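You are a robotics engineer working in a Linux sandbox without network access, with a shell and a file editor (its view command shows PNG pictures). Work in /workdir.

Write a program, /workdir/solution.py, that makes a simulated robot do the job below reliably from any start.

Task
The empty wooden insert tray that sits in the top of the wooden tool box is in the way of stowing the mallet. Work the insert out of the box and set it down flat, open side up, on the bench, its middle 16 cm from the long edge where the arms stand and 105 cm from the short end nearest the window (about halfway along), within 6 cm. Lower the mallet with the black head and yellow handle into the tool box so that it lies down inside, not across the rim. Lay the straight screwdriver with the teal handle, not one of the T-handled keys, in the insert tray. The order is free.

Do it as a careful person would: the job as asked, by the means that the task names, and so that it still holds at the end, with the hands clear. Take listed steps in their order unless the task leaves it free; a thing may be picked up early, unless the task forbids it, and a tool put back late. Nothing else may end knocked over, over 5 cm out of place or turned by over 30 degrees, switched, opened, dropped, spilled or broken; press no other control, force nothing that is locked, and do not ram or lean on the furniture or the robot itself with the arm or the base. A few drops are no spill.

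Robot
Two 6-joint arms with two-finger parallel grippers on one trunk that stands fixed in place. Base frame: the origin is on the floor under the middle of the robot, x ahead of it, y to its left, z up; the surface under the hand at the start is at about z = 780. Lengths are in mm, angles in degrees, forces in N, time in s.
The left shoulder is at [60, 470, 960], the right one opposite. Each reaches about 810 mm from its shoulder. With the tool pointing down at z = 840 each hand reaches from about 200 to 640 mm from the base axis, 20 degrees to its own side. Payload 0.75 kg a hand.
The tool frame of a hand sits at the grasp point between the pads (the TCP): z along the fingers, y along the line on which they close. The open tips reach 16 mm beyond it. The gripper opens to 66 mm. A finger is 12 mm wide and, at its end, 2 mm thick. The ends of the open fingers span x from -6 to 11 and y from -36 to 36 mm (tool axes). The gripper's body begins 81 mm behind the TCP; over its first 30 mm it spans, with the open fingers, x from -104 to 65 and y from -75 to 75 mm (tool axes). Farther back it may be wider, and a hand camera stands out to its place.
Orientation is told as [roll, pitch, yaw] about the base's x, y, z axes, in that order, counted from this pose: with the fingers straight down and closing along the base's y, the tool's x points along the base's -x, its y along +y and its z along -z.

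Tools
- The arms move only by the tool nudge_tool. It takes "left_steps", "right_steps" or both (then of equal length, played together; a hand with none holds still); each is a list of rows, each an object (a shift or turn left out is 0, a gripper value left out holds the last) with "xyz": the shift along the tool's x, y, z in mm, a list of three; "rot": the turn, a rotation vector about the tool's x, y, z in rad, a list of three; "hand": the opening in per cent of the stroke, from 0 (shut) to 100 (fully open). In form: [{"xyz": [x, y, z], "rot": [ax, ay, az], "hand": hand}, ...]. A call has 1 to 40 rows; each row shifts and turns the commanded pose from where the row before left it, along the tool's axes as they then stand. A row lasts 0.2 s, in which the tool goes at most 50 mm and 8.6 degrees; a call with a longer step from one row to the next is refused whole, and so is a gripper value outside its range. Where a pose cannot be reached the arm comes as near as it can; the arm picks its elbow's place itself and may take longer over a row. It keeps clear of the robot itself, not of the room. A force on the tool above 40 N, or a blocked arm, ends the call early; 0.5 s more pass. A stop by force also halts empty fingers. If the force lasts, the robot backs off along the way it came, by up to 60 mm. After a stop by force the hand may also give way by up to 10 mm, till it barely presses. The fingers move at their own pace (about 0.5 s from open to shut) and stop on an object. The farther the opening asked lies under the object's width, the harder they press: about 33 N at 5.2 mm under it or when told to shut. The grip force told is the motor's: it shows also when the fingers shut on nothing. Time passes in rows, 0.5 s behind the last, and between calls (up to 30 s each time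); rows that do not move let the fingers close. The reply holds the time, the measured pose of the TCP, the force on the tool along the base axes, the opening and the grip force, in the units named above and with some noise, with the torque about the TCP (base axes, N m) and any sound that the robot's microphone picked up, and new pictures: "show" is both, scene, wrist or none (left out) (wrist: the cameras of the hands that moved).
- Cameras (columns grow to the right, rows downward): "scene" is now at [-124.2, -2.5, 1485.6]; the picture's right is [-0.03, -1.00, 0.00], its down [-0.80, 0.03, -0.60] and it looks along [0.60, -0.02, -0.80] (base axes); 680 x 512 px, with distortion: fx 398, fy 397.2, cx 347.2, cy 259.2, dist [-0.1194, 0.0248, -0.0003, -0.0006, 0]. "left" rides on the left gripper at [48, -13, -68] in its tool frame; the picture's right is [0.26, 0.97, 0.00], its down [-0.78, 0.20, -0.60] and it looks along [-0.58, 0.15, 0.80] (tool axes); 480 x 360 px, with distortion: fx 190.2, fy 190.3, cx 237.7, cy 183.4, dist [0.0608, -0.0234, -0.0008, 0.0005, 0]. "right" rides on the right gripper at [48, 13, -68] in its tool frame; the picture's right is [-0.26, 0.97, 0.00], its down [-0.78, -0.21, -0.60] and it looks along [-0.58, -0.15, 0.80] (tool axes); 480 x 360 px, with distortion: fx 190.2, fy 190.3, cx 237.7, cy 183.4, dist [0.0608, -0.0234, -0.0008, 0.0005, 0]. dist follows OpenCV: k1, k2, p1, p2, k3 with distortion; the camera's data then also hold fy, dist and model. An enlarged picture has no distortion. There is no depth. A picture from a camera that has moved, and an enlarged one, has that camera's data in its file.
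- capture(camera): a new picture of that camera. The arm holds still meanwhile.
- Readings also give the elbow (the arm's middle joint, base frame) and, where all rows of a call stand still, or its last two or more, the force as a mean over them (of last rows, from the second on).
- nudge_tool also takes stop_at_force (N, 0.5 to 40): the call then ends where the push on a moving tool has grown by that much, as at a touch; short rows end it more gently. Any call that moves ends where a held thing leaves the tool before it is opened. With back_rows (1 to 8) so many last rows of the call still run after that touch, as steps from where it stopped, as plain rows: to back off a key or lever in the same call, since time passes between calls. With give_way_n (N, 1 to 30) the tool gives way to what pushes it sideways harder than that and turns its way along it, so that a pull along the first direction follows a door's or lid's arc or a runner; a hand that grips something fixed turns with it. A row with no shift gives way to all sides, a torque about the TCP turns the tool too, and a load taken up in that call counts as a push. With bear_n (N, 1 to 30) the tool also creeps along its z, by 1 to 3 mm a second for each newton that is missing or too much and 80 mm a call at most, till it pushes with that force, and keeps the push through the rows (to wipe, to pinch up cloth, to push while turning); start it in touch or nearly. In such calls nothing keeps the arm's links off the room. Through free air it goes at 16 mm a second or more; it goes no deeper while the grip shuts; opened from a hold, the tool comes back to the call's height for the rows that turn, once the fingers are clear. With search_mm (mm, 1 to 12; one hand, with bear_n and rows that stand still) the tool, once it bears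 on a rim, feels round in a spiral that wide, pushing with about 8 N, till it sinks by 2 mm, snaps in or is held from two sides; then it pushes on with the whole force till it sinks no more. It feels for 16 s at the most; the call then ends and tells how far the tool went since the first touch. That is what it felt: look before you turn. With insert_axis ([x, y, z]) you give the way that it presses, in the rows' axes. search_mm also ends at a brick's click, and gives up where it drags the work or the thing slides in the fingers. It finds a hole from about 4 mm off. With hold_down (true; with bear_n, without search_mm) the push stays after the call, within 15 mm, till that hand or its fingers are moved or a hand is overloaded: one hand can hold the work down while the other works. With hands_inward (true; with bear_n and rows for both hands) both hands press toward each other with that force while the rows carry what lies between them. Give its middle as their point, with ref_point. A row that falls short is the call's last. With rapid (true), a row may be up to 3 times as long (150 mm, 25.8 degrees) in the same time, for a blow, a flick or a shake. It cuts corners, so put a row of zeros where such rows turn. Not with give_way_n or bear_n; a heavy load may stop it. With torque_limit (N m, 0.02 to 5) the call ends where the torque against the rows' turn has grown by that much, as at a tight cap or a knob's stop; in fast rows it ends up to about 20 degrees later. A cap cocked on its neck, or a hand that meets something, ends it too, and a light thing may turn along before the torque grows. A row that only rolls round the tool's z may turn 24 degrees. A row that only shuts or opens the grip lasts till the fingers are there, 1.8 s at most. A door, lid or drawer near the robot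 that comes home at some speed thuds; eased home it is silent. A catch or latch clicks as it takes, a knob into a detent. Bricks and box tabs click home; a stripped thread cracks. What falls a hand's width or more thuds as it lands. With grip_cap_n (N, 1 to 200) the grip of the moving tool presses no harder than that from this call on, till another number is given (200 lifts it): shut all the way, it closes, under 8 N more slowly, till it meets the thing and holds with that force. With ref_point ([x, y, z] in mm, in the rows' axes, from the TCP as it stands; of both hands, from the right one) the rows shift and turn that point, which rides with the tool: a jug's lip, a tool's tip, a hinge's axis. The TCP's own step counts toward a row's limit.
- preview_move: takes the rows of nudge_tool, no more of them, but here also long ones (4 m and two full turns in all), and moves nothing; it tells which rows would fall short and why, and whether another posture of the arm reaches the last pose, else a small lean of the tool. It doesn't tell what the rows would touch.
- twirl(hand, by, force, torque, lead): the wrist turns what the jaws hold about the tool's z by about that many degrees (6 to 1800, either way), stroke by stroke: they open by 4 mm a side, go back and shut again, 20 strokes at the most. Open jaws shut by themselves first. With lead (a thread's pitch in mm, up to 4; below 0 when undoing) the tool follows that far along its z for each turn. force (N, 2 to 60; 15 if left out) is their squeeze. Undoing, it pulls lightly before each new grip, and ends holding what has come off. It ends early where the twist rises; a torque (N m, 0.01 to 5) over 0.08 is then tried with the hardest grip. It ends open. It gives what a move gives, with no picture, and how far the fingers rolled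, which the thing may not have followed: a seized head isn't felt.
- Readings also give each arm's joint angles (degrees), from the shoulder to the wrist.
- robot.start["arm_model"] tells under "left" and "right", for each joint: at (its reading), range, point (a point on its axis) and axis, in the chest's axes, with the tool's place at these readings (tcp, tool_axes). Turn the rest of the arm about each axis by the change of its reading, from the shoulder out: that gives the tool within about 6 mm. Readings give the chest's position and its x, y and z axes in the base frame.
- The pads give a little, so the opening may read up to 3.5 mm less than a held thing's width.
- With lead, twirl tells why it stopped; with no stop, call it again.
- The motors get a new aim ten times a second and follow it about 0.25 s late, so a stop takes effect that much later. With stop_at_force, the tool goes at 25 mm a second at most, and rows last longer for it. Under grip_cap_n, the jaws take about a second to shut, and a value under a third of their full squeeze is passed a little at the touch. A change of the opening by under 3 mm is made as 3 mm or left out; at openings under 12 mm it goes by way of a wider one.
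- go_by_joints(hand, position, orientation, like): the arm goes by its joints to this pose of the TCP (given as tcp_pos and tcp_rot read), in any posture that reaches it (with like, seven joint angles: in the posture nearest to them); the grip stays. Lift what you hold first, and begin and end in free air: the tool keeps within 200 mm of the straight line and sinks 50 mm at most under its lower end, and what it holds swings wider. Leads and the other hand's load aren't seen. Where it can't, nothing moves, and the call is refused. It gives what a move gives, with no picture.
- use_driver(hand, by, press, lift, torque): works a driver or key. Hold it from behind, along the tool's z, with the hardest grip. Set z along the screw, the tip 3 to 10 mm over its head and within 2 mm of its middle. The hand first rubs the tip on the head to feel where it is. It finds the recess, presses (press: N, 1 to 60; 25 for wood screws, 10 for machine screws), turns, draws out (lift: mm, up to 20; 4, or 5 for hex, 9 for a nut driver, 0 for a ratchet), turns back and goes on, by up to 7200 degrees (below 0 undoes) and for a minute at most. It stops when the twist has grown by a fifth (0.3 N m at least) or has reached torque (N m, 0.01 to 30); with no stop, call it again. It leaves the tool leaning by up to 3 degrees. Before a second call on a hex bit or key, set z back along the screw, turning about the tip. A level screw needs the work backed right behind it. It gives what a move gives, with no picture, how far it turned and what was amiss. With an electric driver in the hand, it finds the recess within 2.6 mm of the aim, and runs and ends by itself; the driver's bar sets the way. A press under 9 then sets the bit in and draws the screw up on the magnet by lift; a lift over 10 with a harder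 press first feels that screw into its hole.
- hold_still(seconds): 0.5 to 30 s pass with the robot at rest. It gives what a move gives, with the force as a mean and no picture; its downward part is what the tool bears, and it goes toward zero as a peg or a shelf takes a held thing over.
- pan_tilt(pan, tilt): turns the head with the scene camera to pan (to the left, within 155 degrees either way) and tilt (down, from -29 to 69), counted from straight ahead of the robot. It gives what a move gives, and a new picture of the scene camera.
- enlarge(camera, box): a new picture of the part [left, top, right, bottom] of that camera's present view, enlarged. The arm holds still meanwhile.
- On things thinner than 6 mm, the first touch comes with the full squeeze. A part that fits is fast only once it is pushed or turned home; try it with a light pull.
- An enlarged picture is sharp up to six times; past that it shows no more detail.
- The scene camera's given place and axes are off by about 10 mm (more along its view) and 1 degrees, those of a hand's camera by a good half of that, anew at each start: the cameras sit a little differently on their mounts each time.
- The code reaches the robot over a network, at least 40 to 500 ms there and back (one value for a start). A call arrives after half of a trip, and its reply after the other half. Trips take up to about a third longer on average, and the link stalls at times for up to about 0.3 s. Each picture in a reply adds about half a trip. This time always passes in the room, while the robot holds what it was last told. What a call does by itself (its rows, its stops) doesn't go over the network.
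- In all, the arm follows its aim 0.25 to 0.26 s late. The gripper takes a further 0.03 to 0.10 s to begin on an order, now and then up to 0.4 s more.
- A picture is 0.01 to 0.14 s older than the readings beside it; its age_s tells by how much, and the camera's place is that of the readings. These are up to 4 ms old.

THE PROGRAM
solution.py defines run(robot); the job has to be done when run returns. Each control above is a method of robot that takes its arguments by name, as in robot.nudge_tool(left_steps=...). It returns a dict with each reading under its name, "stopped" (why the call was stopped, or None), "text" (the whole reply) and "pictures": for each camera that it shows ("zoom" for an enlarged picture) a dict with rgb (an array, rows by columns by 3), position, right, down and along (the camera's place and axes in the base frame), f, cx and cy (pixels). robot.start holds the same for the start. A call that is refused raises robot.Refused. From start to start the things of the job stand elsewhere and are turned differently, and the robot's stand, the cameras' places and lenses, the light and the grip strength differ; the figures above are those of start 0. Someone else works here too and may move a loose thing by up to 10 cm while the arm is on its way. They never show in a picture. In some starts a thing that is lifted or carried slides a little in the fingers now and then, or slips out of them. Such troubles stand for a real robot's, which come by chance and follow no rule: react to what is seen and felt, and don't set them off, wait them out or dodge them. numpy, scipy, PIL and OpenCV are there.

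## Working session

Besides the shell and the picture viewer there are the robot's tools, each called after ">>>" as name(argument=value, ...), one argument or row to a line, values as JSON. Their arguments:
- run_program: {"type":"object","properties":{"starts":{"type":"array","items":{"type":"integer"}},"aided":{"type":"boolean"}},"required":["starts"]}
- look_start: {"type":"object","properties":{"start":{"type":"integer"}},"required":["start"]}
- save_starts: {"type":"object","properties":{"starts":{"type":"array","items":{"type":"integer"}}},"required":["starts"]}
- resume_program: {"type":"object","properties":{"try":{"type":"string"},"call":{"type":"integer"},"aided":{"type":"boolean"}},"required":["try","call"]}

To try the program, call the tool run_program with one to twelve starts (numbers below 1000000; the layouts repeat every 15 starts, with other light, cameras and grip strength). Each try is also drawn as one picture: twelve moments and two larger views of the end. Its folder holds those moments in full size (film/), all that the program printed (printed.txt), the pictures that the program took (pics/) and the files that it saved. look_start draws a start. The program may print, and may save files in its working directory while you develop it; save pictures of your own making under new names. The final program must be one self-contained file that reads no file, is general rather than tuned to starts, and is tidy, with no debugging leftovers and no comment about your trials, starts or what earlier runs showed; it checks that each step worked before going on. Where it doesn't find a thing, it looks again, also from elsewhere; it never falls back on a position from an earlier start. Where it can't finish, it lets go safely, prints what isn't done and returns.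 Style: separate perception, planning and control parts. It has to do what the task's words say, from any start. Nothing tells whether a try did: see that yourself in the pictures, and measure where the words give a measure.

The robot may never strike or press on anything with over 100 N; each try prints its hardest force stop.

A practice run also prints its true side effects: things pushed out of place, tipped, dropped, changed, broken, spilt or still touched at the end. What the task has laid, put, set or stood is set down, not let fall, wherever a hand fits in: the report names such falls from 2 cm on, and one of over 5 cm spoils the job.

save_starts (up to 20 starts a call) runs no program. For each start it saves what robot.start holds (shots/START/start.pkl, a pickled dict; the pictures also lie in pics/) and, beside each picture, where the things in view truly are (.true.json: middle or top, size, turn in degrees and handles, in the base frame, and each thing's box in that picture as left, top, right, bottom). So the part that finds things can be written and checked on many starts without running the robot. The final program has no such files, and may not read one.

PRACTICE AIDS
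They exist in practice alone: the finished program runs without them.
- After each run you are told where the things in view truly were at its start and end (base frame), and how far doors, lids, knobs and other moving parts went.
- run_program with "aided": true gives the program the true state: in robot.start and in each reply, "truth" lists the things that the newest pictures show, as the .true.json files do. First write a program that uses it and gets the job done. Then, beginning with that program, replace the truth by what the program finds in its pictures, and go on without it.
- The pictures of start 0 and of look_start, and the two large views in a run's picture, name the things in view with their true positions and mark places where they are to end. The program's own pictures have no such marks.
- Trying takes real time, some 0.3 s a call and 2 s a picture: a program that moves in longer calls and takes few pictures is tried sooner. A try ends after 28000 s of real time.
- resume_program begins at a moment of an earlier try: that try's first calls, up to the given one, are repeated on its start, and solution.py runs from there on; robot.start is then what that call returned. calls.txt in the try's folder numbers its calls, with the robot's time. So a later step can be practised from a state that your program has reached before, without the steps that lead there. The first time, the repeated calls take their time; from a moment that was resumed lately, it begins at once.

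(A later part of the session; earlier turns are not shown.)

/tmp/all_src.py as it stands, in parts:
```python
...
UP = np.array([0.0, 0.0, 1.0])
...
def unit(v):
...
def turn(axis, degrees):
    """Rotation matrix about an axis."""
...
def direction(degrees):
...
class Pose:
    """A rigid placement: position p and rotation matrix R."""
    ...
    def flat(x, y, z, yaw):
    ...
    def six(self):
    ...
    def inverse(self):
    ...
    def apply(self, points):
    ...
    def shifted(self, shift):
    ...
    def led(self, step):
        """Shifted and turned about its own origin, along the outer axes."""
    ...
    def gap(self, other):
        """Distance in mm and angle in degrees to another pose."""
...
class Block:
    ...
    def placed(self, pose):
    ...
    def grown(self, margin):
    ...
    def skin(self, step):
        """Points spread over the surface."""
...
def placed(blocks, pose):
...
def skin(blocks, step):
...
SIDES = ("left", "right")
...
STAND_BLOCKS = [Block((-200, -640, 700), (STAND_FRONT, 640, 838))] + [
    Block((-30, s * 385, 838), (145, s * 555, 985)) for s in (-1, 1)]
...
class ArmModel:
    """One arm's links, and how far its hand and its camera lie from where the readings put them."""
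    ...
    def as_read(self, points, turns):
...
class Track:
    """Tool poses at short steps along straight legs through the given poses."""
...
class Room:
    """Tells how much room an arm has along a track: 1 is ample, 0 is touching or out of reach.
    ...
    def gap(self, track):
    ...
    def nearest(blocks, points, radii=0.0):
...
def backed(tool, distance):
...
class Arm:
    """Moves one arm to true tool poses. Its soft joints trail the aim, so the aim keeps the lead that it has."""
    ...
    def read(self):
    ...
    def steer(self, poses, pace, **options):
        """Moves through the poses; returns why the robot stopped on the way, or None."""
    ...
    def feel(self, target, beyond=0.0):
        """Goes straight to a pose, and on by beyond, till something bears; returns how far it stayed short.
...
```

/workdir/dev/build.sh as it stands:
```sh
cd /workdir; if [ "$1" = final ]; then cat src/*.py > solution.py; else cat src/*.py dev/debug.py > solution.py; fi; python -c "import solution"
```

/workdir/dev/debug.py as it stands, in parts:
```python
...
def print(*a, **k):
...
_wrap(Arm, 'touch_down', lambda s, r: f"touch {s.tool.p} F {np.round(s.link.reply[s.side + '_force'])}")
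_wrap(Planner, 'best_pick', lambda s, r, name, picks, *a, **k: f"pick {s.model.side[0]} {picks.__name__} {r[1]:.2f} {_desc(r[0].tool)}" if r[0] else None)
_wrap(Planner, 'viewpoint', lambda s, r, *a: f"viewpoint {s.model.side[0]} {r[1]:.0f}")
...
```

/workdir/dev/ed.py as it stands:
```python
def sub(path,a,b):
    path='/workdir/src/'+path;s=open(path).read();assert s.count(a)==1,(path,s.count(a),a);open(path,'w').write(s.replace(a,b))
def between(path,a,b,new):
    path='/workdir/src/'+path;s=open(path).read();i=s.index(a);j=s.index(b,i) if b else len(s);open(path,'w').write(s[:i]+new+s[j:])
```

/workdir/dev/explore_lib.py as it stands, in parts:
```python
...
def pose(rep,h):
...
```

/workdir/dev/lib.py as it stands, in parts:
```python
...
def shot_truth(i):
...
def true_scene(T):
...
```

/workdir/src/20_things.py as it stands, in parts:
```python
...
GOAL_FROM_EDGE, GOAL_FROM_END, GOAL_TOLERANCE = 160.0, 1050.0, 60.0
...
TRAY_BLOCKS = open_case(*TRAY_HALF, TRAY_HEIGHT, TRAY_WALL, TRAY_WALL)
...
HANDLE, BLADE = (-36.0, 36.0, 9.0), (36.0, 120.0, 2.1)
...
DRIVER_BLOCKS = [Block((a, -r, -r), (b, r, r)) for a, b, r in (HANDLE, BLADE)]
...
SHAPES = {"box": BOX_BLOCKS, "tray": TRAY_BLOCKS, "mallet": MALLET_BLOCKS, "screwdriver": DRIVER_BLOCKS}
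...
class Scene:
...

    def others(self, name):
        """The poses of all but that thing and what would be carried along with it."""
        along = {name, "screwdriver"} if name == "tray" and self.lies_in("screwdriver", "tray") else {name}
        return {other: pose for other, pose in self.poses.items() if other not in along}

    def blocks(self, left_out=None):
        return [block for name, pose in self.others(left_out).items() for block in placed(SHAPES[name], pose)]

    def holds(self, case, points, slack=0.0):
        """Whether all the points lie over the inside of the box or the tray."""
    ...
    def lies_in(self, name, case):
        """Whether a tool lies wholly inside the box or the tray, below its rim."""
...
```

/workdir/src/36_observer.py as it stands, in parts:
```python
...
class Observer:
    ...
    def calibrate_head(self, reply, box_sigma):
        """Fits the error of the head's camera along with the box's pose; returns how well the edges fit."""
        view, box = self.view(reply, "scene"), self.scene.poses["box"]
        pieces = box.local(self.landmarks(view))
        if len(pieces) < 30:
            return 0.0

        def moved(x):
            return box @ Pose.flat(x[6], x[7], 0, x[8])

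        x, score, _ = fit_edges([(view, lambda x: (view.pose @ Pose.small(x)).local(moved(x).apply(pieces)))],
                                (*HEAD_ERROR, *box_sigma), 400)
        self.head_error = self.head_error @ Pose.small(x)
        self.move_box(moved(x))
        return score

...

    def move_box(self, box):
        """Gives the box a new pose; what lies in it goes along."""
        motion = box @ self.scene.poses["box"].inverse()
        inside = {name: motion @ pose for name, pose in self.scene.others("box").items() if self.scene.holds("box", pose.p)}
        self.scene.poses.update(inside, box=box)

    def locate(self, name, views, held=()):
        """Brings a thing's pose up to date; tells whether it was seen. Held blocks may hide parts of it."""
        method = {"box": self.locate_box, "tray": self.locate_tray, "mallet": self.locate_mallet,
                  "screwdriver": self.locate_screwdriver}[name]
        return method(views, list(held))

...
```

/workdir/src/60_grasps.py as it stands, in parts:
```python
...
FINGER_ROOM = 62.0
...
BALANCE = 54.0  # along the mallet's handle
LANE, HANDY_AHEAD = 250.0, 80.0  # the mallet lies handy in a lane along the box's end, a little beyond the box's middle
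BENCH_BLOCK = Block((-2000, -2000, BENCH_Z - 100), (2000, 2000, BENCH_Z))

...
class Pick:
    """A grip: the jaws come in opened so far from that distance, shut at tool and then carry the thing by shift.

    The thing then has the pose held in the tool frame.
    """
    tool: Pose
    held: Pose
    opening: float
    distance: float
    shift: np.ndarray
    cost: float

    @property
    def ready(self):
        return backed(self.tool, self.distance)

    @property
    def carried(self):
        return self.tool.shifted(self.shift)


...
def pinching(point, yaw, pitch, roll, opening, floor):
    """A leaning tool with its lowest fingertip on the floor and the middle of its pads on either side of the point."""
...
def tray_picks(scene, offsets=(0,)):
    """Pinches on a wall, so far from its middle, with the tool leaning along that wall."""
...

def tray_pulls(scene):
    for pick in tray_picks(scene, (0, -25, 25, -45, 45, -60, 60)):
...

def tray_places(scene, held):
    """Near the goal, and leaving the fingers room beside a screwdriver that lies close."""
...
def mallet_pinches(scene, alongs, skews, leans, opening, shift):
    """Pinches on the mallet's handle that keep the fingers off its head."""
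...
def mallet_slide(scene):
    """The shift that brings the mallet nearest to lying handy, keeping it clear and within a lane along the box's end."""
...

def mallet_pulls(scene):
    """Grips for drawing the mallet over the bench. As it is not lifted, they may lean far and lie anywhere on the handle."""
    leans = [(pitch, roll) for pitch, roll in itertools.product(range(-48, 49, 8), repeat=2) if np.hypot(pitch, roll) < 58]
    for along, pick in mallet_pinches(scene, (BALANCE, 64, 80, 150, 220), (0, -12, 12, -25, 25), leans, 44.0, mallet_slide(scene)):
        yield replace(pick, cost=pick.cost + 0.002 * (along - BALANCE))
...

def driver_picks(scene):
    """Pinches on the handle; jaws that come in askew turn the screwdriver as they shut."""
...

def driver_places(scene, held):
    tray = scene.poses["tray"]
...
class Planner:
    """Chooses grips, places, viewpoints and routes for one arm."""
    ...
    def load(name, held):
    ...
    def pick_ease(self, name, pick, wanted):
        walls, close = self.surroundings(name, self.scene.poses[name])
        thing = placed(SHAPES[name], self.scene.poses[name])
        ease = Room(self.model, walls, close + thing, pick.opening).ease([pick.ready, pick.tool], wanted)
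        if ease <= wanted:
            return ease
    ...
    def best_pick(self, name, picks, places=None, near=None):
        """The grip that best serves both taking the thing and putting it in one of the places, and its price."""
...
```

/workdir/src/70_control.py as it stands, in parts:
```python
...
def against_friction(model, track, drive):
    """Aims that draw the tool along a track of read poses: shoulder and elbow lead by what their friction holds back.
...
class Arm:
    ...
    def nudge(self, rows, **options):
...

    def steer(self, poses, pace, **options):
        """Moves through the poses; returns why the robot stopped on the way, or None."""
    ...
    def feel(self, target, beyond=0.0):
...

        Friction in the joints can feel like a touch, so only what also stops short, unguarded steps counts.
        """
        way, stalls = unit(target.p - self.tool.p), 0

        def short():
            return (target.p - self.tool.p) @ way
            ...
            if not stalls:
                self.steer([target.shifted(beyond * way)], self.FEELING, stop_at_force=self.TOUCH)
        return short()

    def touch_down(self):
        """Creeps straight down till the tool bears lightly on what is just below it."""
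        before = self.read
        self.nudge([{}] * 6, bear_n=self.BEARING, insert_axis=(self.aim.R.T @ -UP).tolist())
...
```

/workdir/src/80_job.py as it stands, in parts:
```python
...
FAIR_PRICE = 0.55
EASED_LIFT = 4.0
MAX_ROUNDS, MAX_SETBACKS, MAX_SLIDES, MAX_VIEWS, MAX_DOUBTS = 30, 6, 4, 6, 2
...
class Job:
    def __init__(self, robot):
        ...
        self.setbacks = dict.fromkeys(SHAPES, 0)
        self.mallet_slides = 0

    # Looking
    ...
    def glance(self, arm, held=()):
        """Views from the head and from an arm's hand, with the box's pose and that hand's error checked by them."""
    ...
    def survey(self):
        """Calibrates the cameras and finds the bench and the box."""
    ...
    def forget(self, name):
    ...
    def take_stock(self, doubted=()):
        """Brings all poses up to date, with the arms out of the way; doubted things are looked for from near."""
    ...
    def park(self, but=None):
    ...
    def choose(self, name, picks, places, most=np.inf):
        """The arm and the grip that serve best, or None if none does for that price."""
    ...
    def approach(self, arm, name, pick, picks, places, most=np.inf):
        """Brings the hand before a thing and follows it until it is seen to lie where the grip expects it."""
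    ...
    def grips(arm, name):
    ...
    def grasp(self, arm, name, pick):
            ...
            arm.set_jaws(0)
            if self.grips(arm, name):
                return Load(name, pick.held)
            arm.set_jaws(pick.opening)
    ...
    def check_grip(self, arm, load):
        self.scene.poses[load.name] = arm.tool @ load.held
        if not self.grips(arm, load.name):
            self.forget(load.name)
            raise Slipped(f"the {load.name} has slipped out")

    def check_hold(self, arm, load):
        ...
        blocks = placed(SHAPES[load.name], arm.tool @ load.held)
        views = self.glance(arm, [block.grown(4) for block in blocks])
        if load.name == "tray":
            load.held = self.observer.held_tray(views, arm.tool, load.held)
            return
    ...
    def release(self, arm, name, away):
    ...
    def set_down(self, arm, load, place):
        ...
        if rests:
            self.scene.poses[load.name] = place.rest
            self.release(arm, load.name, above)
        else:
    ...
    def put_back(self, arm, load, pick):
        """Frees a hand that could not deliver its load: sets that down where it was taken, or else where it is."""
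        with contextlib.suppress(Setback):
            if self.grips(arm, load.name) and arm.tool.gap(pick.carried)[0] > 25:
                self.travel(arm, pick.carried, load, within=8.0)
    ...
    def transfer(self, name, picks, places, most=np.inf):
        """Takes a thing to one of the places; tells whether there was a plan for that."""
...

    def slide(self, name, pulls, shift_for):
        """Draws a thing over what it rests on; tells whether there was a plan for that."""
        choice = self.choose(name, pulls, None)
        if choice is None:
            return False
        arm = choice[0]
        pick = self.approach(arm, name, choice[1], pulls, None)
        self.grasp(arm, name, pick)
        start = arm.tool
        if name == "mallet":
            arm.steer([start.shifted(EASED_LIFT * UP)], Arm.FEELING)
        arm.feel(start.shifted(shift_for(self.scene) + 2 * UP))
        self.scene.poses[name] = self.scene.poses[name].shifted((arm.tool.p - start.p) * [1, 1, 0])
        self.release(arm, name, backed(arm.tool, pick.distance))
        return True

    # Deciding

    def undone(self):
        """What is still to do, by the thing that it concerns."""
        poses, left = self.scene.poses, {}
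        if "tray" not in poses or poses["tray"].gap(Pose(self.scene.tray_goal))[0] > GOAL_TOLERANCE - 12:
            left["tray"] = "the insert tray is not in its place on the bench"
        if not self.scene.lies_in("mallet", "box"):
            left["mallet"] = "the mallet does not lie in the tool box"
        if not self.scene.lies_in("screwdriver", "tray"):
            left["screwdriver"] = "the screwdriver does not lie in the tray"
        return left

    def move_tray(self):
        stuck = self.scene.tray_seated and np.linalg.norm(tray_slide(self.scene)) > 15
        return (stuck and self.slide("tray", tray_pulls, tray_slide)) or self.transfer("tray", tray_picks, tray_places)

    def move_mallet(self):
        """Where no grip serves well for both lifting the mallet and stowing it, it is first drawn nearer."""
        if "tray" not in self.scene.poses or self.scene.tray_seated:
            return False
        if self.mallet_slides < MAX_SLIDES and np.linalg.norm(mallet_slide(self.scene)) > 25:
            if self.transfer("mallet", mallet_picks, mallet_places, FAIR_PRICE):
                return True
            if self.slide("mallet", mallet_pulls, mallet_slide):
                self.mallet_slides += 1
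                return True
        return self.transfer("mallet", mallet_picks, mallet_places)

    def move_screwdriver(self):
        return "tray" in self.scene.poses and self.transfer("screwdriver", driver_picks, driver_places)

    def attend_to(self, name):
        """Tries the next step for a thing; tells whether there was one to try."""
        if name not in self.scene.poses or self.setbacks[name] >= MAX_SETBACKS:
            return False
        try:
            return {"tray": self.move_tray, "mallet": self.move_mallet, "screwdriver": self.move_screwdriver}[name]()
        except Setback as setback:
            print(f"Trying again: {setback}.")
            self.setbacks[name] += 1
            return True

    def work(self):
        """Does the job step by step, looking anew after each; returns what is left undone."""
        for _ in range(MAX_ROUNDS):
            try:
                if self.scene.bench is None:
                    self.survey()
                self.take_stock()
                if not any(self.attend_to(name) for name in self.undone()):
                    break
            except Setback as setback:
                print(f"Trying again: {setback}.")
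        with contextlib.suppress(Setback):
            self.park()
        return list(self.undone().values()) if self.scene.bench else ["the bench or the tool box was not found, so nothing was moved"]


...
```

```bash
cd /workdir/dev && python - <<'E'
from ed import *
between('20_things.py','    def others(self, name):','    def blocks(','''    def contents(self, name):
        """The things that go along when that one is moved."""
        if name == "box":
            return [other for other, pose in self.poses.items() if other != name and self.holds(name, pose.p)]
        return ["screwdriver"] if name == "tray" and self.lies_in("screwdriver", name) else []

    def move(self, name, pose):
        for other in self.contents(name):
            self.poses[other] = pose @ self.poses[name].inverse() @ self.poses[other]
        self.poses[name] = pose

    def others(self, name):
        """The poses of all but that thing and what would be carried in it."""
        carried = [name] + (self.contents(name) if name == "tray" else [])
        return {other: pose for other, pose in self.poses.items() if other not in carried}

''')
between('36_observer.py','    def move_box(','    def locate(','')
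s=open('/workdir/src/36_observer.py').read().replace('self.move_box(','self.scene.move("box", ');open('/workdir/src/36_observer.py','w').write(s)
between('60_grasps.py','def tray_pulls(','def tray_places(','''def tray_pulls(scene, shift):
    for pick in tray_picks(scene, (0, -25, 25, -45, 45, -60, 60)):
        yield replace(pick, shift=shift)


def best_shift(scene, name, cost):
    """Of the shifts over the bench that bring a thing up against nothing, the one with the lowest cost."""
    points, walls = scene.poses[name].apply(skin(SHAPES[name], 12)), scene.blocks(name) + STAND_BLOCKS
    shifts = [direction(way) * length for way in range(0, 360, 15) for length in (25, 40, 55, 75, 100)]
    for shift in sorted(shifts + [np.zeros(3)], key=cost):
        gaps = Room.nearest(walls, points + np.linspace(0, 1, 11)[:, None, None] * shift)
        if gaps.min() > min(gaps[0] - 2, 12):
            return shift


def crowding(handle, blocks):
    """How much room the blocks take from fingers that are to grip the screwdriver's handle at that pose."""
    return max(0.0, FINGER_ROOM - 12 - Room.nearest(blocks, handle.apply(skin(DRIVER_BLOCKS[:1], 12))[None])[0])


def tray_aside(scene):
    """The shift that takes the tray away from the screwdriver, and little from its goal."""
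    tray, driver = scene.poses["tray"], scene.poses["screwdriver"]
    return best_shift(scene, "tray", lambda shift: crowding(driver, placed(TRAY_BLOCKS, tray.shifted(shift)))
                      + 0.3 * np.linalg.norm(tray.p + shift - scene.tray_goal) + 0.1 * np.linalg.norm(shift))


''')
sub('60_grasps.py','def mallet_pulls(scene):','def mallet_pulls(scene, shift):')
sub('60_grasps.py','''    leans = [(pitch, roll) for pitch, roll in itertools.product(range(-48, 49, 8), repeat=2) if np.hypot(pitch, roll) < 58]
    for along, pick in mallet_pinches(scene, (BALANCE, 64, 80, 150, 220), (0, -12, 12, -25, 25), leans, 44.0, mallet_slide(scene)):''','''    for along, pick in mallet_pinches(scene, (BALANCE, 64, 80, 150, 220), (0, -12, 12, -25, 25), FAR_LEANS, 44.0, shift):''')
sub('60_grasps.py','BENCH_BLOCK =','FAR_LEANS = [lean for lean in itertools.product(range(-48, 49, 8), repeat=2) if np.hypot(*lean) < 58]\nBENCH_BLOCK =')
between('60_grasps.py','def driver_picks(','def driver_places(','''def driver_pinches(scene, alongs, skews, leans, shift):
    """Pinches on the screwdriver; jaws that come in askew turn it as they shut."""
    driver = scene.poses["screwdriver"]
    for along, flip, skew, (pitch, roll) in itertools.product(alongs, (0, 180), skews, leans):
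        point = driver.apply((along, 0, 0))
        opening = 22.0 if along > HANDLE[1] else 46.0 if roll == 0 else 36.0
        tool = pinching(point, driver.yaw + flip + skew, pitch, roll, opening, driver.p[2] - HANDLE[2])
        turned = Pose(point - direction(driver.yaw + skew) * along, turn(UP, driver.yaw + skew))
        cost = 0.003 * abs(pitch) + 0.0009 * roll ** 2 + 0.00025 * skew ** 2 + 0.004 * abs(along - 6)
        yield Pick(tool, tool.inverse() @ turned, opening, 60.0, shift, cost)


def driver_picks(scene):
    leans = list(itertools.product(range(-40, 41, 10), (0, -10, 10, -18, 18)))
    return driver_pinches(scene, (6, -18, 22), (0, -15, 15, -30, 30), leans, 40.0 * UP)


def driver_slide(scene):
    """The shift that brings the screwdriver near the tray and yet leaves it free."""
    driver, blocks = scene.poses["screwdriver"], scene.blocks("screwdriver")
    return best_shift(scene, "screwdriver", lambda shift: crowding(driver.shifted(shift), blocks)
                      + 0.2 * np.linalg.norm(driver.p + shift - scene.tray_goal) + 0.1 * np.linalg.norm(shift))


def driver_pulls(scene, shift):
    """Grips for drawing the screwdriver over the bench, also by its blade."""
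    leans = list(itertools.product(range(-56, 57, 8), (0, -10, 10, -20, 20)))
    return driver_pinches(scene, (-22, 22, 65, 100), (0, -20, 20), leans, shift)


''')
sub('60_grasps.py','''        thing = placed(SHAPES[name], self.scene.poses[name])
''','''        thing = placed(SHAPES[name], self.scene.poses[name])
        inside = [block for other in self.scene.contents(name) for block in placed(SHAPES[other], self.scene.poses[other])]
''')
sub('60_grasps.py','ease = Room(self.model, walls, close + thing, pick.opening)','ease = Room(self.model, walls + inside, close + thing, pick.opening)')
# job
sub('80_job.py','''        self.mallet_slides = 0
''','''        self.slides = dict.fromkeys(SHAPES, 0)
        self.fallen = set()
''')
sub('80_job.py','''            if self.grips(arm, name):
                return Load''','''            if self.grips(arm, name) or (name == "screwdriver" and pick.held.inverse().p[0] > HANDLE[1]):
                return Load''')
sub('80_job.py','''        self.scene.poses[load.name] = arm.tool @ load.held
        if not self.grips(arm, load.name):
            self.forget(load.name)
''','''        self.scene.move(load.name, arm.tool @ load.held)
        if not self.grips(arm, load.name):
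            self.forget(load.name)
            self.fallen.add(load.name)
''')
sub('80_job.py','''        views = self.glance(arm, [block.grown(4) for block in blocks])
''','''        views = self.glance(arm, [block.grown(4) for block in blocks])
        self.check_grip(arm, load)
''')
sub('80_job.py','''            self.scene.poses[load.name] = place.rest
''','''            self.scene.move(load.name, place.rest)
            self.fallen.discard(load.name)
''')
between('80_job.py','    def slide(self','    # Deciding','''    def slide(self, name, pulls, shift_for):
        """Draws a thing over what it rests on; tells whether there was a need and a plan for that."""
        def picks(scene):
            return pulls(scene, shift_for(scene))

        choice = self.slides[name] < MAX_SLIDES and np.linalg.norm(shift_for(self.scene)) > 20 and self.choose(name, picks, None)
        if not choice:
            return False
        arm = choice[0]
        pick = self.approach(arm, name, choice[1], picks, None)
        self.grasp(arm, name, pick)
        self.slides[name] += 1
        start = arm.tool
        if name == "mallet":
            arm.steer([start.shifted(EASED_LIFT * UP)], Arm.FEELING)
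        arm.feel(start.shifted(shift_for(self.scene) + 2 * UP))
        self.scene.move(name, self.scene.poses[name].shifted((arm.tool.p - start.p) * [1, 1, 0]))
        self.release(arm, name, backed(arm.tool, pick.distance))
        return True

''')
between('80_job.py','    def undone(self):','    def attend_to(','''    def undone(self):
        """What is still to do, by the thing that it concerns."""
        poses, left = self.scene.poses, {}
        if "tray" not in poses or poses["tray"].gap(Pose(self.scene.tray_goal))[0] > 0.7 * GOAL_TOLERANCE:
            left["tray"] = "the insert tray is not in its place on the bench"
        if not self.scene.lies_in("mallet", "box"):
            left["mallet"] = "the mallet does not lie in the tool box"
        if not self.scene.lies_in("screwdriver", "tray"):
            left["screwdriver"] = "the screwdriver does not lie in the tray"
        for name in sorted(self.fallen):
            left.setdefault(name, f"the {name} fell into its place and has not been set down there")
        return left

    def move_tray(self):
        return (self.scene.tray_seated and self.slide("tray", tray_pulls, tray_slide)) or self.transfer("tray", tray_picks, tray_places)

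    def move_mallet(self):
        """Where no grip serves well for both lifting the mallet and stowing it, it is first drawn nearer."""
        if "tray" not in self.scene.poses or self.scene.tray_seated:
            return False
        if not self.scene.holds("box", self.scene.poses["mallet"].p) and np.linalg.norm(mallet_slide(self.scene)) > 25:
            if self.transfer("mallet", mallet_picks, mallet_places, FAIR_PRICE) or self.slide("mallet", mallet_pulls, mallet_slide):
                return True
        return self.transfer("mallet", mallet_picks, mallet_places)

    def move_screwdriver(self):
        """Where the screwdriver cannot be taken, the tray is drawn away from it, or it is drawn to a better spot."""
        if "tray" not in self.scene.poses:
            return False
        if self.transfer("screwdriver", driver_picks, driver_places):
            return True
        if self.scene.tray_seated or self.scene.holds("tray", self.scene.poses["screwdriver"].p):
            return False
        if crowding(self.scene.poses["screwdriver"], placed(TRAY_BLOCKS, self.scene.poses["tray"])) > 15:
            if self.slide("tray", tray_pulls, tray_aside):
                self.take_stock()
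                return "screwdriver" not in self.scene.poses or self.move_screwdriver()
        return self.slide("screwdriver", driver_pulls, driver_slide)

''')
between('80_job.py','    def work(self):','        with contextlib.suppress(Setback):\n            self.park()','''    def work(self):
        """Does the job step by step, looking anew after each; returns what is left undone."""
        doubted, doubts = (), 0
        for _ in range(MAX_ROUNDS):
            try:
                if self.scene.bench is None:
                    self.survey()
                self.take_stock(doubted)
                doubted = () if any(self.attend_to(name) for name in self.undone()) else tuple(self.undone())
                doubts += bool(doubted)
                if doubts > MAX_DOUBTS or self.checked():
                    break
            except Setback as setback:
                print(f"Trying again: {setback}.")
''')
E
sed -n '/def work/,$p' ../src/80_job.py
```

```text
    def work(self):
        """Does the job step by step, looking anew after each; returns what is left undone."""
        doubted, doubts = (), 0
        for _ in range(MAX_ROUNDS):
            try:
                if self.scene.bench is None:
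                    self.survey()
                self.take_stock(doubted)
                doubted = () if any(self.attend_to(name) for name in self.undone()) else tuple(self.undone())
                doubts += bool(doubted)
                if doubts > MAX_DOUBTS or self.checked():
                    break
            except Setback as setback:
                print(f"Trying again: {setback}.")
        with contextlib.suppress(Setback):
            self.park()
        return list(self.undone().values()) if self.scene.bench else ["the bench or the tool box was not found, so nothing was moved"]


def run(robot):
    left = Job(robot).work()
    print("Not done: " + "; ".join(left) + "." if left else "Done.")
```

```bash
cd /workdir/dev && python - <<'E'
from ed import *
sub('80_job.py','''                doubted = () if any(self.attend_to(name) for name in self.undone()) else tuple(self.undone())
                doubts += bool(doubted)
                if doubts > MAX_DOUBTS or self.checked():
''','''                left = tuple(self.undone())
                doubted = () if any(self.attend_to(name) for name in left) else left
                doubts += bool(doubted)
                if not left or doubts > MAX_DOUBTS:
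''')
sub('80_job.py','''if self.grips(arm, name) or (name == "screwdriver" and pick.held.inverse().p[0] > HANDLE[1]):''','''if self.grips(arm, name) or pick.thin:''')
sub('80_job.py','''        if name == "mallet":
            arm.steer([start''','''        if name != "tray":
            arm.steer([start''')
sub('60_grasps.py','''    The thing then has the pose held in the tool frame.
''','''    The thing then has the pose held in the tool frame. A thin part does not show in the jaws' opening.
''')
sub('60_grasps.py','''    shift: np.ndarray
    cost: float
''','''    shift: np.ndarray
    cost: float
    thin: bool = False
''')
sub('60_grasps.py','''        point = driver.apply((along, 0, 0))
        opening = 22.0 if along > HANDLE[1] else 46.0''','''        point, on_blade = driver.apply((along, 0, 0)), along > HANDLE[1]
        opening = 22.0 if on_blade else 46.0''')
sub('60_grasps.py','opening, 60.0, shift, cost)','opening, 60.0, shift, cost, on_blade)')
E
cd ..; sed -i 's/f"pick {s.model.side\[0\]} {picks.__name__}/f"pick {s.model.side[0]} {name}_{"pull" if picks.__name__ == "picks" else "pick"}/' dev/debug.py; sed -i "s/{\"pull\" if picks.__name__ == \"picks\" else \"pick\"}/{'pull' if picks.__name__ == 'picks' else 'pick'}/" dev/debug.py; sh dev/build.sh
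cat > dev/t55.py <<'E'
# planner on displaced screwdrivers, with the fallbacks
from lib import *
import time,multiprocessing as mp
def work(i):
    out=[]
    st=pickle.load(open(f'shots/{i}/start.pkl','rb'));s=true_scene(shot_truth(i));s.poses['tray']=Pose(s.tray_goal);s.poses.pop('mallet')
    P={h:Planner(ArmModel(st,h),s) for h in SIDES};d0=s.poses['screwdriver'];rng=np.random.default_rng(i);n=0
    best=lambda *a: min((P[h].best_pick(*a) for h in SIDES),key=lambda r:r[1])
    while n<12:
        s.poses['tray']=Pose(s.tray_goal)
        d=Pose.flat(*(d0.p+direction(rng.uniform(0,360))*rng.uniform(45,100)),d0.yaw+rng.normal(0,6))
        if n>=8: d=Pose.flat(*(s.tray_goal+direction(rng.uniform(0,360))*rng.uniform(100,170)+9*UP),rng.uniform(0,360))
        pts=d.apply(skin(DRIVER_BLOCKS,8))[None]
        if Room.nearest(s.blocks('screwdriver'),pts)[0]<1 or s.holds('tray',d.p,10) or s.holds('box',d.p,10) or d.p[0]<s.bench.p[0]+10: continue
        n+=1;s.poses['screwdriver']=d;story=[]
        for k in range(4):
            pick,price=best('screwdriver',driver_picks,driver_places)
            if pick: story.append(f'pick {price:.2f}');break
            if crowding(s.poses['screwdriver'],placed(TRAY_BLOCKS,s.poses['tray']))>15:
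                sh=tray_aside(s)
                if np.linalg.norm(sh)>20:
                    pick,price=best('tray',lambda sc:tray_pulls(sc,sh))
                    if pick: story.append(f'tray {sh[:2].round()} {price:.2f}');s.move('tray',s.poses['tray'].shifted(sh));continue
            sh=driver_slide(s)
            pick,price=best('screwdriver',lambda sc:driver_pulls(sc,sh)) if np.linalg.norm(sh)>20 else (None,0)
            if not pick: story.append(f'FAIL {sh[:2].round()}');break
            story.append(f'pull {sh[:2].round()} {price:.2f} at {pick.held.inverse().p[0]:.0f}');s.move('screwdriver',s.poses['screwdriver'].shifted(sh))
        if len(story)>1 or 'FAIL' in story[0]: out.append((i,(d.p-s.tray_goal)[:2].round(),round(d.yaw),*story))
    return out
if __name__=='__main__':
    with mp.Pool(2) as p: R=sum(p.map(work,range(15),1),[])
    for r in R: print(*r)
E
time OMP_NUM_THREADS=1 OPENBLAS_NUM_THREADS=1 timeout 570 python dev/t55.py
```

```text
0 [ 105. -123.] -176 tray [-20.  35.] 0.00 pick 1.16
1 [146.  -6.] 88 tray [-25.   0.] 0.00 pick 0.32
1 [139. -68.] 89 tray [-35.  20.] 0.00 pick 0.21
3 [ -71. -128.] -172 tray [20. 35.] 0.00 FAIL [13. 22.]
4 [135.  10.] 97 tray [-40.   0.] 0.00 pick 0.44
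4 [130. -61.] 90 tray [-40.   0.] 0.00 pick 0.57
4 [-126.   -8.] -94 tray [48. 27.] 0.00 pick 0.09
5 [-135.   -6.] 85 tray [40.  0.] 0.00 FAIL [0. 0.]
6 [  21. -129.] 2 tray [ 0. 25.] 0.00 FAIL [-18.  18.]
7 [139.  13.] 73 tray [-40.   0.] 0.00 pick 0.21
7 [125.  54.] -87 tray [-48.  27.] 0.00 pick 0.43
8 [126.  35.] -86 tray [-48.  27.] 0.00 pick 0.09
8 [134. -28.] -95 tray [-40.   0.] 0.00 pick 0.18
9 [ 378. -140.] -150 FAIL [-97.  26.]
9 [408. -63.] -143 FAIL [-97.  26.]
9 [ 337. -164.] -134 FAIL [-87.  50.]
10 [ 377. -116.] -180 pull [-97.  26.] 1.35 at 104 pick 0.29
10 [ 409. -124.] -180 pull [-97.  26.] 1.56 at 75 pick 0.39
10 [ 371. -122.] 174 pull [-97.  26.] 1.32 at 103 pick 0.25
10 [ 360. -150.] -171 FAIL [-87.  50.]
10 [ -55. -125.] 167 tray [ 0. 40.] 0.00 pull [13. 22.] 0.97 at 105 tray [13. 22.] 0.00 pick 1.03
11 [ -40. -117.] 6 tray [ 0. 40.] 0.00 FAIL [22. 12.]
12 [-28. 114.] -5 tray [-13. -22.] 0.03 pick 0.85
12 [-150.  -78.] 139 tray [40.  0.] 0.00 FAIL [-10.  39.]
13 [-48. 115.] 172 tray [-28. -48.] 0.03 pick 0.11
14 [ 15. 121.] 179 tray [ -0. -40.] 0.03 pick 0.10
real	5m26.836s
user	10m17.971s
sys	0m0.254s
```

```bash
cd /workdir && sed -n '/^\[9[3-9]\]/,/^\[10[4-5]\]/p' runs/022_start123/dbg.txt | cut -c1-190 | head -14; echo; grep -B7 -A4 "limit" runs/022_start123/dbg.txt | cut -c1-190; echo; grep -B7 -A4 "limit" runs/022_start125/dbg.txt | cut -c1-190
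```

```text
[93] move1 r [ 484.6 -305. 837. ] x-174 t0>-83 off [ -2.6 -0.1 -12.9] 1.2 lead [ 7.6 2.9 25.2] F [ -1. -1. -15.] w 19.0
[95] held mallet [68.9 0.1 -5.7] d [-1.4 15.9 -0. ] hand [-2.3 1. 3.6 0.3 1.4 5. ] tilt 21.5 ERRmid [-15.5 3.2 -26.5] -2.2 truetilt 1
[98] STOP row 5 (right hand): changed l
[101] feel 2.4 r [ 484.1 -303.8 790. ] x-179 t3>17 off [1.5 1. 2.4] 0.9 lead [ -5.2 -4.8 -17. ] F [11. 6. 16.] w 18.6
[103] move1 r [ 485.6 -302.8 852.4] x-178 t2>21 off [ -0.3 -10.4 -8. ] 1.4 lead [5.5 1.1 8. ] F [-3. -1. -9.] w 44.8
Trying again: the mallet could not be carried to its place in this grip.
[104] move1 r [ 299.9 -520.1 1150.1] x180 t0>-180 off [-1.4 -2.1 0.7] 0.8 lead [1.9 1.5 3. ] F [ 2. 0. -9.] w 44.8

[120] move4 r [ 343.5 -83.9 1003.1] x-90 t12>-85 off [ 0.6 -2.5 3.7] 1.5 lead [-0.3 3.4 -5.9] F [ 0. -1. 0.] w 19.0
[122] held mallet [64. -0.8 -7.6] d [-1.5 -0.2 -0.7] hand [-5.9 -1.1 -7.5 0.7 -2.9 3.4] tilt 3.0 ERRmid [11.8 4.3 -9.1] -7.7 truetilt 14
[123] move1 r [ 344.5 -83.8 1004.4] x-90 t12>-77 off [-0.3 2.4 1.9] 0.7 lead [ 3. 4. -0.8] F [-14. -17. -12.] w 19.0
[125] feel 1.0 r [344.5 -84.2 853. ] x-90 t10>-74 off [ 1.1 -2.7 1. ] 0.5 lead [-2.5 1.4 -6.8] F [ 0. -0. 1.] w 19.0
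[126] move1 r [344.5 -84.2 853. ] x-90 t10>-74 off [1.2 1.2 0.8] 0.3 lead [ 0.3 5.3 -2.6] F [-13. -16. -4.] w 19.0
[128] STOP row 10 (right hand): changed
[130] feel 6.3 r [344.5 -84.3 808. ] x-90 t9>-73 off [-0.9 1.1 6.3] 0.3 lead [ 2.7 -1.1 -17.4] F [-17. -20. 19.] w 18.6
[131] STOP row 1 (right hand): passed its limit at 40 N (the readings are from after the
[132] move1 r [ 344.5 -83.8 1004.4] x-90 t12>-77 off [-1.6 -4.7 -1.1] 0.9 lead [ 4.3 1.6 -0.7] F [-1. -1. -9.] w 40.3
[133] byhand mallet True [4.5 5.1 8.1] [ 4.6 -2.5 -10.5] [ 351.6 -145.8 821.5] 87.8 ERRmid [17.7 3.5 6. ] -7.2 truetilt 3
[134] move1 r [ 299.9 -520.1 1150.1] x180 t0>-180 off [-1.6 -4.7 -5. ] 1.9 lead [ 7.7 4.7 -6. ] F [-10. 2. -12.] w 40.3
[135] locate tray True [345.6 327. 780. ] -0.1 ERR [-1.4 1. 0. ] -0.1 truetilt 0

[80] held mallet [46.9 -0. -9.7] d [ 0.5 -0.4 0.1] hand [-0.5 4.9 0.5 0.8 4.1 -1.8] tilt 26.4 ERRmid [-8.6 3.2 8. ] 2.7 truetilt 28
[82] move1 r [ 333.4 -109.2 1027.1] x-89 t6>-80 off [-0.1 0. -0.9] 0.5 lead [ 3.2 -1.4 23.4] F [11. 12. -4.] w 19.2
[85] STOP row 19 (right hand): changed
[87] feel 0.3 r [ 333.3 -108.5 851.9] x-89 t20>88 off [-0.2 1.3 0.3] 0.3 lead [ 0.4 0.6 -6. ] F [-12. -18. -4.] w 19.2
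[88] move1 r [ 333.3 -108.5 851.9] x-89 t20>88 off [ 0.6 0.6 -0.1] 0.4 lead [-1.1 -1.2 -6.7] F [ -7. -11. -3.] w 19.2
[90] STOP row 9 (right hand): changed l
[92] feel 5.9 r [ 333.3 -108.3 806.9] x-89 t27>88 off [0.7 1. 5.9] 0.3 lead [ -4.4 -6.2 -20.2] F [-1. -3. 17.] w 19.2
[93] STOP row 1 (right hand): passed its limit at 40 N (the readings are from after the
[94] move1 r [ 333.4 -109.2 1027.1] x-89 t6>-80 off [ 1.4 -0.4 4.3] 1.1 lead [ 1.8 -0.6 -4.5] F [-1. 1. -8.] w 32.4
[95] hand r [ 2. 0.8 -1. ] [-3.5 -1.2 2.5]
[95] byhand mallet True [ 2. 0.8 -1. ] [-3.5 -1.2 2.5] [ 340.9 -154.7 821.2] 90.1 ERRmid [-0.2 1.8 3.9] 1.1 truetilt 3
[96] move1 r [ 300. -520.1 1150. ] x180 t0>-180 off [-2.8 -4.4 -8.7] 1.5 lead [ 6.6 2.2 -5.1] F [ -9. 3. -10.] w 32.4
```

```bash
cd /workdir/dev && python - <<'E'
from ed import *
between('70_control.py','    def steer(','    def move(','''    def follow(self, aims, **options):
        """Leads the aim through poses a row apart; returns why the robot stopped on the way, or None."""
        for first in range(0, len(aims), self.MAX_ROWS):
            part = aims[first:first + self.MAX_ROWS]
            steps = [(a.inverse() @ b).six() for a, b in zip([self.aim] + part, part)]
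            rows = [{"xyz": step[:3].tolist(), "rot": np.radians(step[3:]).tolist()} for step in steps]
            stopped = self.nudge(rows, **options)["stopped"]
            if stopped:
                self.aim, self.drive = self.read, np.zeros(2)
                return stopped
            self.aim = part[-1]
        return None

    def steer(self, poses, pace, **options):
        """Moves the tool through the poses; returns why the robot stopped on the way, or None."""
        start = self.read
        track = Track([start] + [Pose(*self.model.as_read(pose.p, pose.R)) for pose in poses], *pace)
        aims, self.drive = against_friction(self.model, track, self.drive)
        lead = Pose(self.aim.p - aims[0].p, self.aim.R @ aims[0].R.T) if self.aim.gap(start)[0] < self.MOST_LEAD else Pose()
        aims = Track([self.aim] + [aim.led(lead) for aim in aims[1:]], 1.25 * pace[0], 1.05 * pace[1]).poses()
        return self.follow(aims[1:], **options)

''')
sub('70_control.py','''        Friction in the joints can feel like a touch, so only what also stops short, unguarded steps counts.
        """
        way, stalls = unit(target.p - self.tool.p), 0
''','''        Friction in the joints can feel like a touch, so only what also stops short, unguarded steps counts.
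        The push of these steps is taken back afterwards.
        """
        way, stalls, eased = unit(target.p - self.tool.p), 0, self.aim
''')
sub('70_control.py','''stop_at_force=self.TOUCH)
        return short()''','''stop_at_force=self.TOUCH)
                eased = self.aim
        shortfall = short()
        if stalls:
            self.follow(Track([self.aim, eased], *self.CAREFUL).poses()[1:])
        return shortfall''')
E
cd ..; sh dev/build.sh
```

```text
(no output)
```

>>> run_program(
  starts=[120,126,127,128,125],
  aided=true,
)

```text
start 120: the program ran to its end; ended at 244 s after 121 calls; force stops 0; side effects: none; picture: runs/023_start120/film.png
truly, at the start (base frame, mm): tool tray middle [340.0, 69.0, 942.0], turned -90.0 degrees; stone workbench top [800.0, 340.0, 780.0], turned -90.0 degrees; rubber mallet middle [480.0, -365.0, 809.0], turned 20.0 degrees; wooden tool box middle [347.0, -20.0, 869.0], turned -90.0 degrees; teal screwdriver middle [492.0, 334.0, 789.0], turned 89.0 degrees; tool tray top [340.0, 69.0, 934.0], turned -90.0 degrees; adjustable spanner middle [259.0, -85.0, 798.0], turned -89.0 degrees; long T-handle hex key middle [324.0, 50.0, 795.0], turned -96.0 degrees; long red screwdriver middle [435.0, -78.0, 800.0], turned -91.0 degrees; 13 mm spanner middle [394.0, 34.0, 794.0], turned -78.0 degrees
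truly, at the end (base frame, mm): tool tray middle [342.0, 330.0, 794.0], turned -90.0 degrees; stone workbench top [800.0, 340.0, 780.0], turned -90.0 degrees; rubber mallet middle [344.0, -22.0, 826.0], turned -91.0 degrees; wooden tool box middle [347.0, -20.0, 869.0], turned -90.0 degrees; teal screwdriver middle [340.0, 331.0, 795.0], turned 136.0 degrees; tool tray top [342.0, 330.0, 786.0], turned -90.0 degrees; clutch rotor middle [425.0, 725.0, 840.0], turned to -0.0 degrees (shut 0.0, open 360.0); primer bulb middle [395.0, 787.0, 873.0], slid to -0.0 (shut 0.0, open 6.0); stripped engine middle [451.0, 747.0, 844.0], turned -90.0 degrees; spark plug middle [508.0, -559.0, 791.0], turned -78.0 degrees; choke lever middle [437.0, 821.0, 893.0], turned to 0.0 degrees (shut 0.0, open 60.0); spark plug middle [547.0, -568.0, 790.0], turned -107.0 degrees; steel parts tray middle [540.0, -590.0, 791.0], turned -86.0 degrees; short T-spanner middle [544.0, 560.0, 786.0], turned 18.0 degrees
truly, parts that move: clutch rotor turns from 0 (shut) to 360 (open) degrees: -0 at the start, -0 to -0 on the way, -0 at the end; primer bulb slides from 0 (shut) to 6 (open) mm: -0 at the start, -0 to -0 on the way, -0 at the end; choke lever turns from 0 (shut) to 60 (open) degrees: 0 at the start, 0 to 0 on the way, 0 at the end; clutch drum turns from 0 (shut) to 360 (open) degrees: 0 at the start, 0 to 0 on the way, 0 at the end
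Done.

start 126: the program ran to its end; ended at 271 s after 136 calls; force stops 0; side effects: none; picture: runs/023_start126/film.png
truly, at the start (base frame, mm): tool tray middle [390.0, 69.0, 942.0], turned -90.0 degrees; stone workbench top [850.0, 340.0, 780.0], turned -90.0 degrees; rubber mallet middle [516.0, -342.0, 809.0], turned 15.0 degrees; wooden tool box middle [397.0, -20.0, 869.0], turned -90.0 degrees; teal screwdriver middle [618.0, 233.0, 789.0], turned -147.0 degrees; tool tray top [390.0, 69.0, 934.0], turned -90.0 degrees; adjustable spanner middle [309.0, -85.0, 798.0], turned -89.0 degrees; long T-handle hex key middle [374.0, 50.0, 795.0], turned -96.0 degrees; 13 mm spanner middle [444.0, 34.0, 794.0], turned -78.0 degrees; long red screwdriver middle [485.0, -78.0, 800.0], turned -91.0 degrees
truly, at the end (base frame, mm): tool tray middle [390.0, 330.0, 794.0], turned -90.0 degrees; stone workbench top [850.0, 340.0, 780.0], turned -90.0 degrees; rubber mallet middle [394.0, -19.0, 826.0], turned -91.0 degrees; wooden tool box middle [397.0, -20.0, 869.0], turned -90.0 degrees; teal screwdriver middle [391.0, 329.0, 795.0], turned -135.0 degrees; tool tray top [390.0, 330.0, 786.0], turned -90.0 degrees; clutch rotor middle [475.0, 725.0, 840.0], turned to -0.0 degrees (shut 0.0, open 360.0); primer bulb middle [445.0, 787.0, 873.0], slid to -0.0 (shut 0.0, open 6.0); stripped engine middle [501.0, 747.0, 844.0], turned -90.0 degrees; choke lever middle [487.0, 821.0, 893.0], turned to 0.0 degrees (shut 0.0, open 60.0); spark plug middle [558.0, -559.0, 791.0], turned -78.0 degrees
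truly, parts that move: primer bulb slides from 0 (shut) to 6 (open) mm: -0 at the start, -0 to -0 on the way, -0 at the end; choke lever turns from 0 (shut) to 60 (open) degrees: 0 at the start, 0 to 0 on the way, 0 at the end; clutch rotor turns from 0 (shut) to 360 (open) degrees: -0 at the start, -0 to -0 on the way, -0 at the end; clutch drum turns from 0 (shut) to 360 (open) degrees: 0 at the start, 0 to 0 on the way, 0 at the end; clutch rotor turns from 0 (shut) to 360 (open) degrees: -0 at the start, -0 to -0 on the way, -0 at the end; clutch rotor turns from 0 (shut) to 360 (open) degrees: 0 at the start, 0 to 0 on the way, 0 at the end
Done.

start 127: the program ran to its end; ended at 207 s after 85 calls; force stops 0; side effects: tool tray was dropped, not set down; tool tray doesn't lie flat; picture: runs/023_start127/film.png
truly, at the start (base frame, mm): tool tray middle [440.0, 69.0, 942.0], turned -90.0 degrees; stone workbench top [900.0, 340.0, 780.0], turned -90.0 degrees; rubber mallet middle [570.0, -310.0, 809.0], turned -177.0 degrees; wooden tool box middle [447.0, -20.0, 869.0], turned -90.0 degrees; teal screwdriver middle [636.0, 349.0, 789.0], turned 68.0 degrees; tool tray top [440.0, 69.0, 934.0], turned -90.0 degrees; long T-handle hex key middle [424.0, 50.0, 795.0], turned -96.0 degrees; 13 mm spanner middle [494.0, 34.0, 794.0], turned -78.0 degrees; long red screwdriver middle [535.0, -78.0, 800.0], turned -91.0 degrees
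truly, at the end (base frame, mm): tool tray middle [435.0, 58.0, 849.0], turned -90.0 degrees; stone workbench top [900.0, 340.0, 780.0], turned -90.0 degrees; rubber mallet middle [570.0, -310.0, 809.0], turned -177.0 degrees; wooden tool box middle [447.0, -20.0, 869.0], turned -90.0 degrees; teal screwdriver middle [636.0, 349.0, 789.0], turned 68.0 degrees; tool tray top [432.0, 58.0, 842.0], turned -90.0 degrees; primer bulb middle [495.0, 787.0, 873.0], slid to -0.0 (shut 0.0, open 6.0); clutch rotor middle [525.0, 725.0, 840.0], turned to -0.0 degrees (shut 0.0, open 360.0)
truly, parts that move: primer bulb slides from 0 (shut) to 6 (open) mm: -0 at the start, -0 to -0 on the way, -0 at the end; clutch rotor turns from 0 (shut) to 360 (open) degrees: -0 at the start, -0 to -0 on the way, -0 at the end; clutch drum turns from 0 (shut) to 360 (open) degrees: 0 at the start, 0 to 0 on the way, 0 at the end
Going on with the tray: the left arm stopped: stopped in row 5 (left hand): the held thing left the tool; the commanded pose is now the measured one.
Trying again: the tray has slipped out.
Not done: the insert tray is not in its place on the bench; the mallet does not lie in the tool box; the screwdriver does not lie in the tray.

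start 128: the program ran to its end; ended at 329 s after 163 calls; force stops 0; side effects: none; picture: runs/023_start128/film.png
truly, at the start (base frame, mm): tool tray middle [390.0, 119.0, 942.0], turned -90.0 degrees; stone workbench top [850.0, 390.0, 780.0], turned -90.0 degrees; rubber mallet middle [706.0, -123.0, 809.0], turned -173.0 degrees; wooden tool box middle [397.0, 30.0, 869.0], turned -90.0 degrees; teal screwdriver middle [575.0, 345.0, 789.0], turned -96.0 degrees; tool tray top [390.0, 119.0, 934.0], turned -90.0 degrees; adjustable spanner middle [309.0, -35.0, 798.0], turned -89.0 degrees; long T-handle hex key middle [374.0, 100.0, 795.0], turned -96.0 degrees; 13 mm spanner middle [444.0, 84.0, 794.0], turned -78.0 degrees; long red screwdriver middle [485.0, -28.0, 800.0], turned -91.0 degrees
truly, at the end (base frame, mm): tool tray middle [396.0, 381.0, 794.0], turned -90.0 degrees; stone workbench top [850.0, 390.0, 780.0], turned -90.0 degrees; rubber mallet middle [396.0, 29.0, 826.0], turned -91.0 degrees; wooden tool box middle [397.0, 30.0, 869.0], turned -90.0 degrees; teal screwdriver middle [395.0, 379.0, 795.0], turned -136.0 degrees; tool tray top [396.0, 381.0, 786.0], turned -90.0 degrees; spark plug middle [558.0, -509.0, 791.0], turned -78.0 degrees; clutch rotor middle [475.0, 775.0, 840.0], turned to -0.0 degrees (shut 0.0, open 360.0); primer bulb middle [445.0, 837.0, 873.0], slid to -0.0 (shut 0.0, open 6.0)
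truly, parts that move: clutch rotor turns from 0 (shut) to 360 (open) degrees: -0 at the start, -0 to -0 on the way, -0 at the end; primer bulb slides from 0 (shut) to 6 (open) mm: -0 at the start, -0 to -0 on the way, -0 at the end; clutch drum turns from 0 (shut) to 360 (open) degrees: 0 at the start, 0 to 0 on the way, 0 at the end; choke lever turns from 0 (shut) to 60 (open) degrees: 0 at the start, 0 to 0 on the way, 0 at the end; clutch rotor turns from 0 (shut) to 360 (open) degrees: -0 at the start, -0 to -0 on the way, -0 at the end; clutch rotor turns from 0 (shut) to 360 (open) degrees: 0 at the start, 0 to 0 on the way, 0 at the end
Done.

start 125: the program ran to its end; ended at 307 s after 168 calls; force stops 0; side effects: none; picture: runs/023_start125/film.png
truly, at the start (base frame, mm): tool tray middle [333.0, 65.0, 942.0], turned -90.0 degrees; stone workbench top [800.0, 340.0, 780.0], turned -90.0 degrees; rubber mallet middle [575.0, -387.0, 809.0], turned -12.0 degrees; wooden tool box middle [340.0, -24.0, 869.0], turned -90.0 degrees; teal screwdriver middle [529.0, 300.0, 789.0], turned -115.0 degrees; tool tray top [333.0, 65.0, 934.0], turned -90.0 degrees; adjustable spanner middle [252.0, -89.0, 798.0], turned -89.0 degrees; long T-handle hex key middle [317.0, 46.0, 795.0], turned -96.0 degrees; 13 mm spanner middle [387.0, 30.0, 794.0], turned -78.0 degrees; long red screwdriver middle [428.0, -82.0, 800.0], turned -91.0 degrees
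truly, at the end (base frame, mm): tool tray middle [337.0, 330.0, 794.0], turned -90.0 degrees; stone workbench top [800.0, 340.0, 780.0], turned -90.0 degrees; rubber mallet middle [338.0, -23.0, 826.0], turned -91.0 degrees; wooden tool box middle [340.0, -24.0, 869.0], turned -90.0 degrees; teal screwdriver middle [334.0, 324.0, 795.0], turned -135.0 degrees; tool tray top [337.0, 330.0, 786.0], turned -90.0 degrees; clutch rotor middle [425.0, 725.0, 840.0], turned to -0.0 degrees (shut 0.0, open 360.0); primer bulb middle [395.0, 787.0, 873.0], slid to -0.0 (shut 0.0, open 6.0); stripped engine middle [451.0, 747.0, 844.0], turned -90.0 degrees; spark plug middle [508.0, -559.0, 791.0], turned -78.0 degrees; choke lever middle [437.0, 821.0, 893.0], turned to 0.0 degrees (shut 0.0, open 60.0); spark plug middle [547.0, -568.0, 790.0], turned -107.0 degrees; short T-spanner middle [544.0, 560.0, 786.0], turned 18.0 degrees; steel parts tray middle [540.0, -590.0, 791.0], turned -86.0 degrees
truly, parts that move: clutch rotor turns from 0 (shut) to 360 (open) degrees: -0 at the start, -0 to -0 on the way, -0 at the end; primer bulb slides from 0 (shut) to 6 (open) mm: -0 at the start, -0 to -0 on the way, -0 at the end; choke lever turns from 0 (shut) to 60 (open) degrees: 0 at the start, 0 to 0 on the way, 0 at the end; clutch drum turns from 0 (shut) to 360 (open) degrees: 0 at the start, 0 to 0 on the way, 0 at the end; clutch rotor turns from 0 (shut) to 360 (open) degrees: -0 at the start, -0 to -0 on the way, -0 at the end; clutch rotor turns from 0 (shut) to 360 (open) degrees: 0 at the start, 0 to 0 on the way, 0 at the end
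Going on with the tray: the left arm stopped: stopped in row 5 (left hand): the held thing left the tool; the commanded pose is now the measured one.
Trying again: the tray has slipped out.
Done.
```

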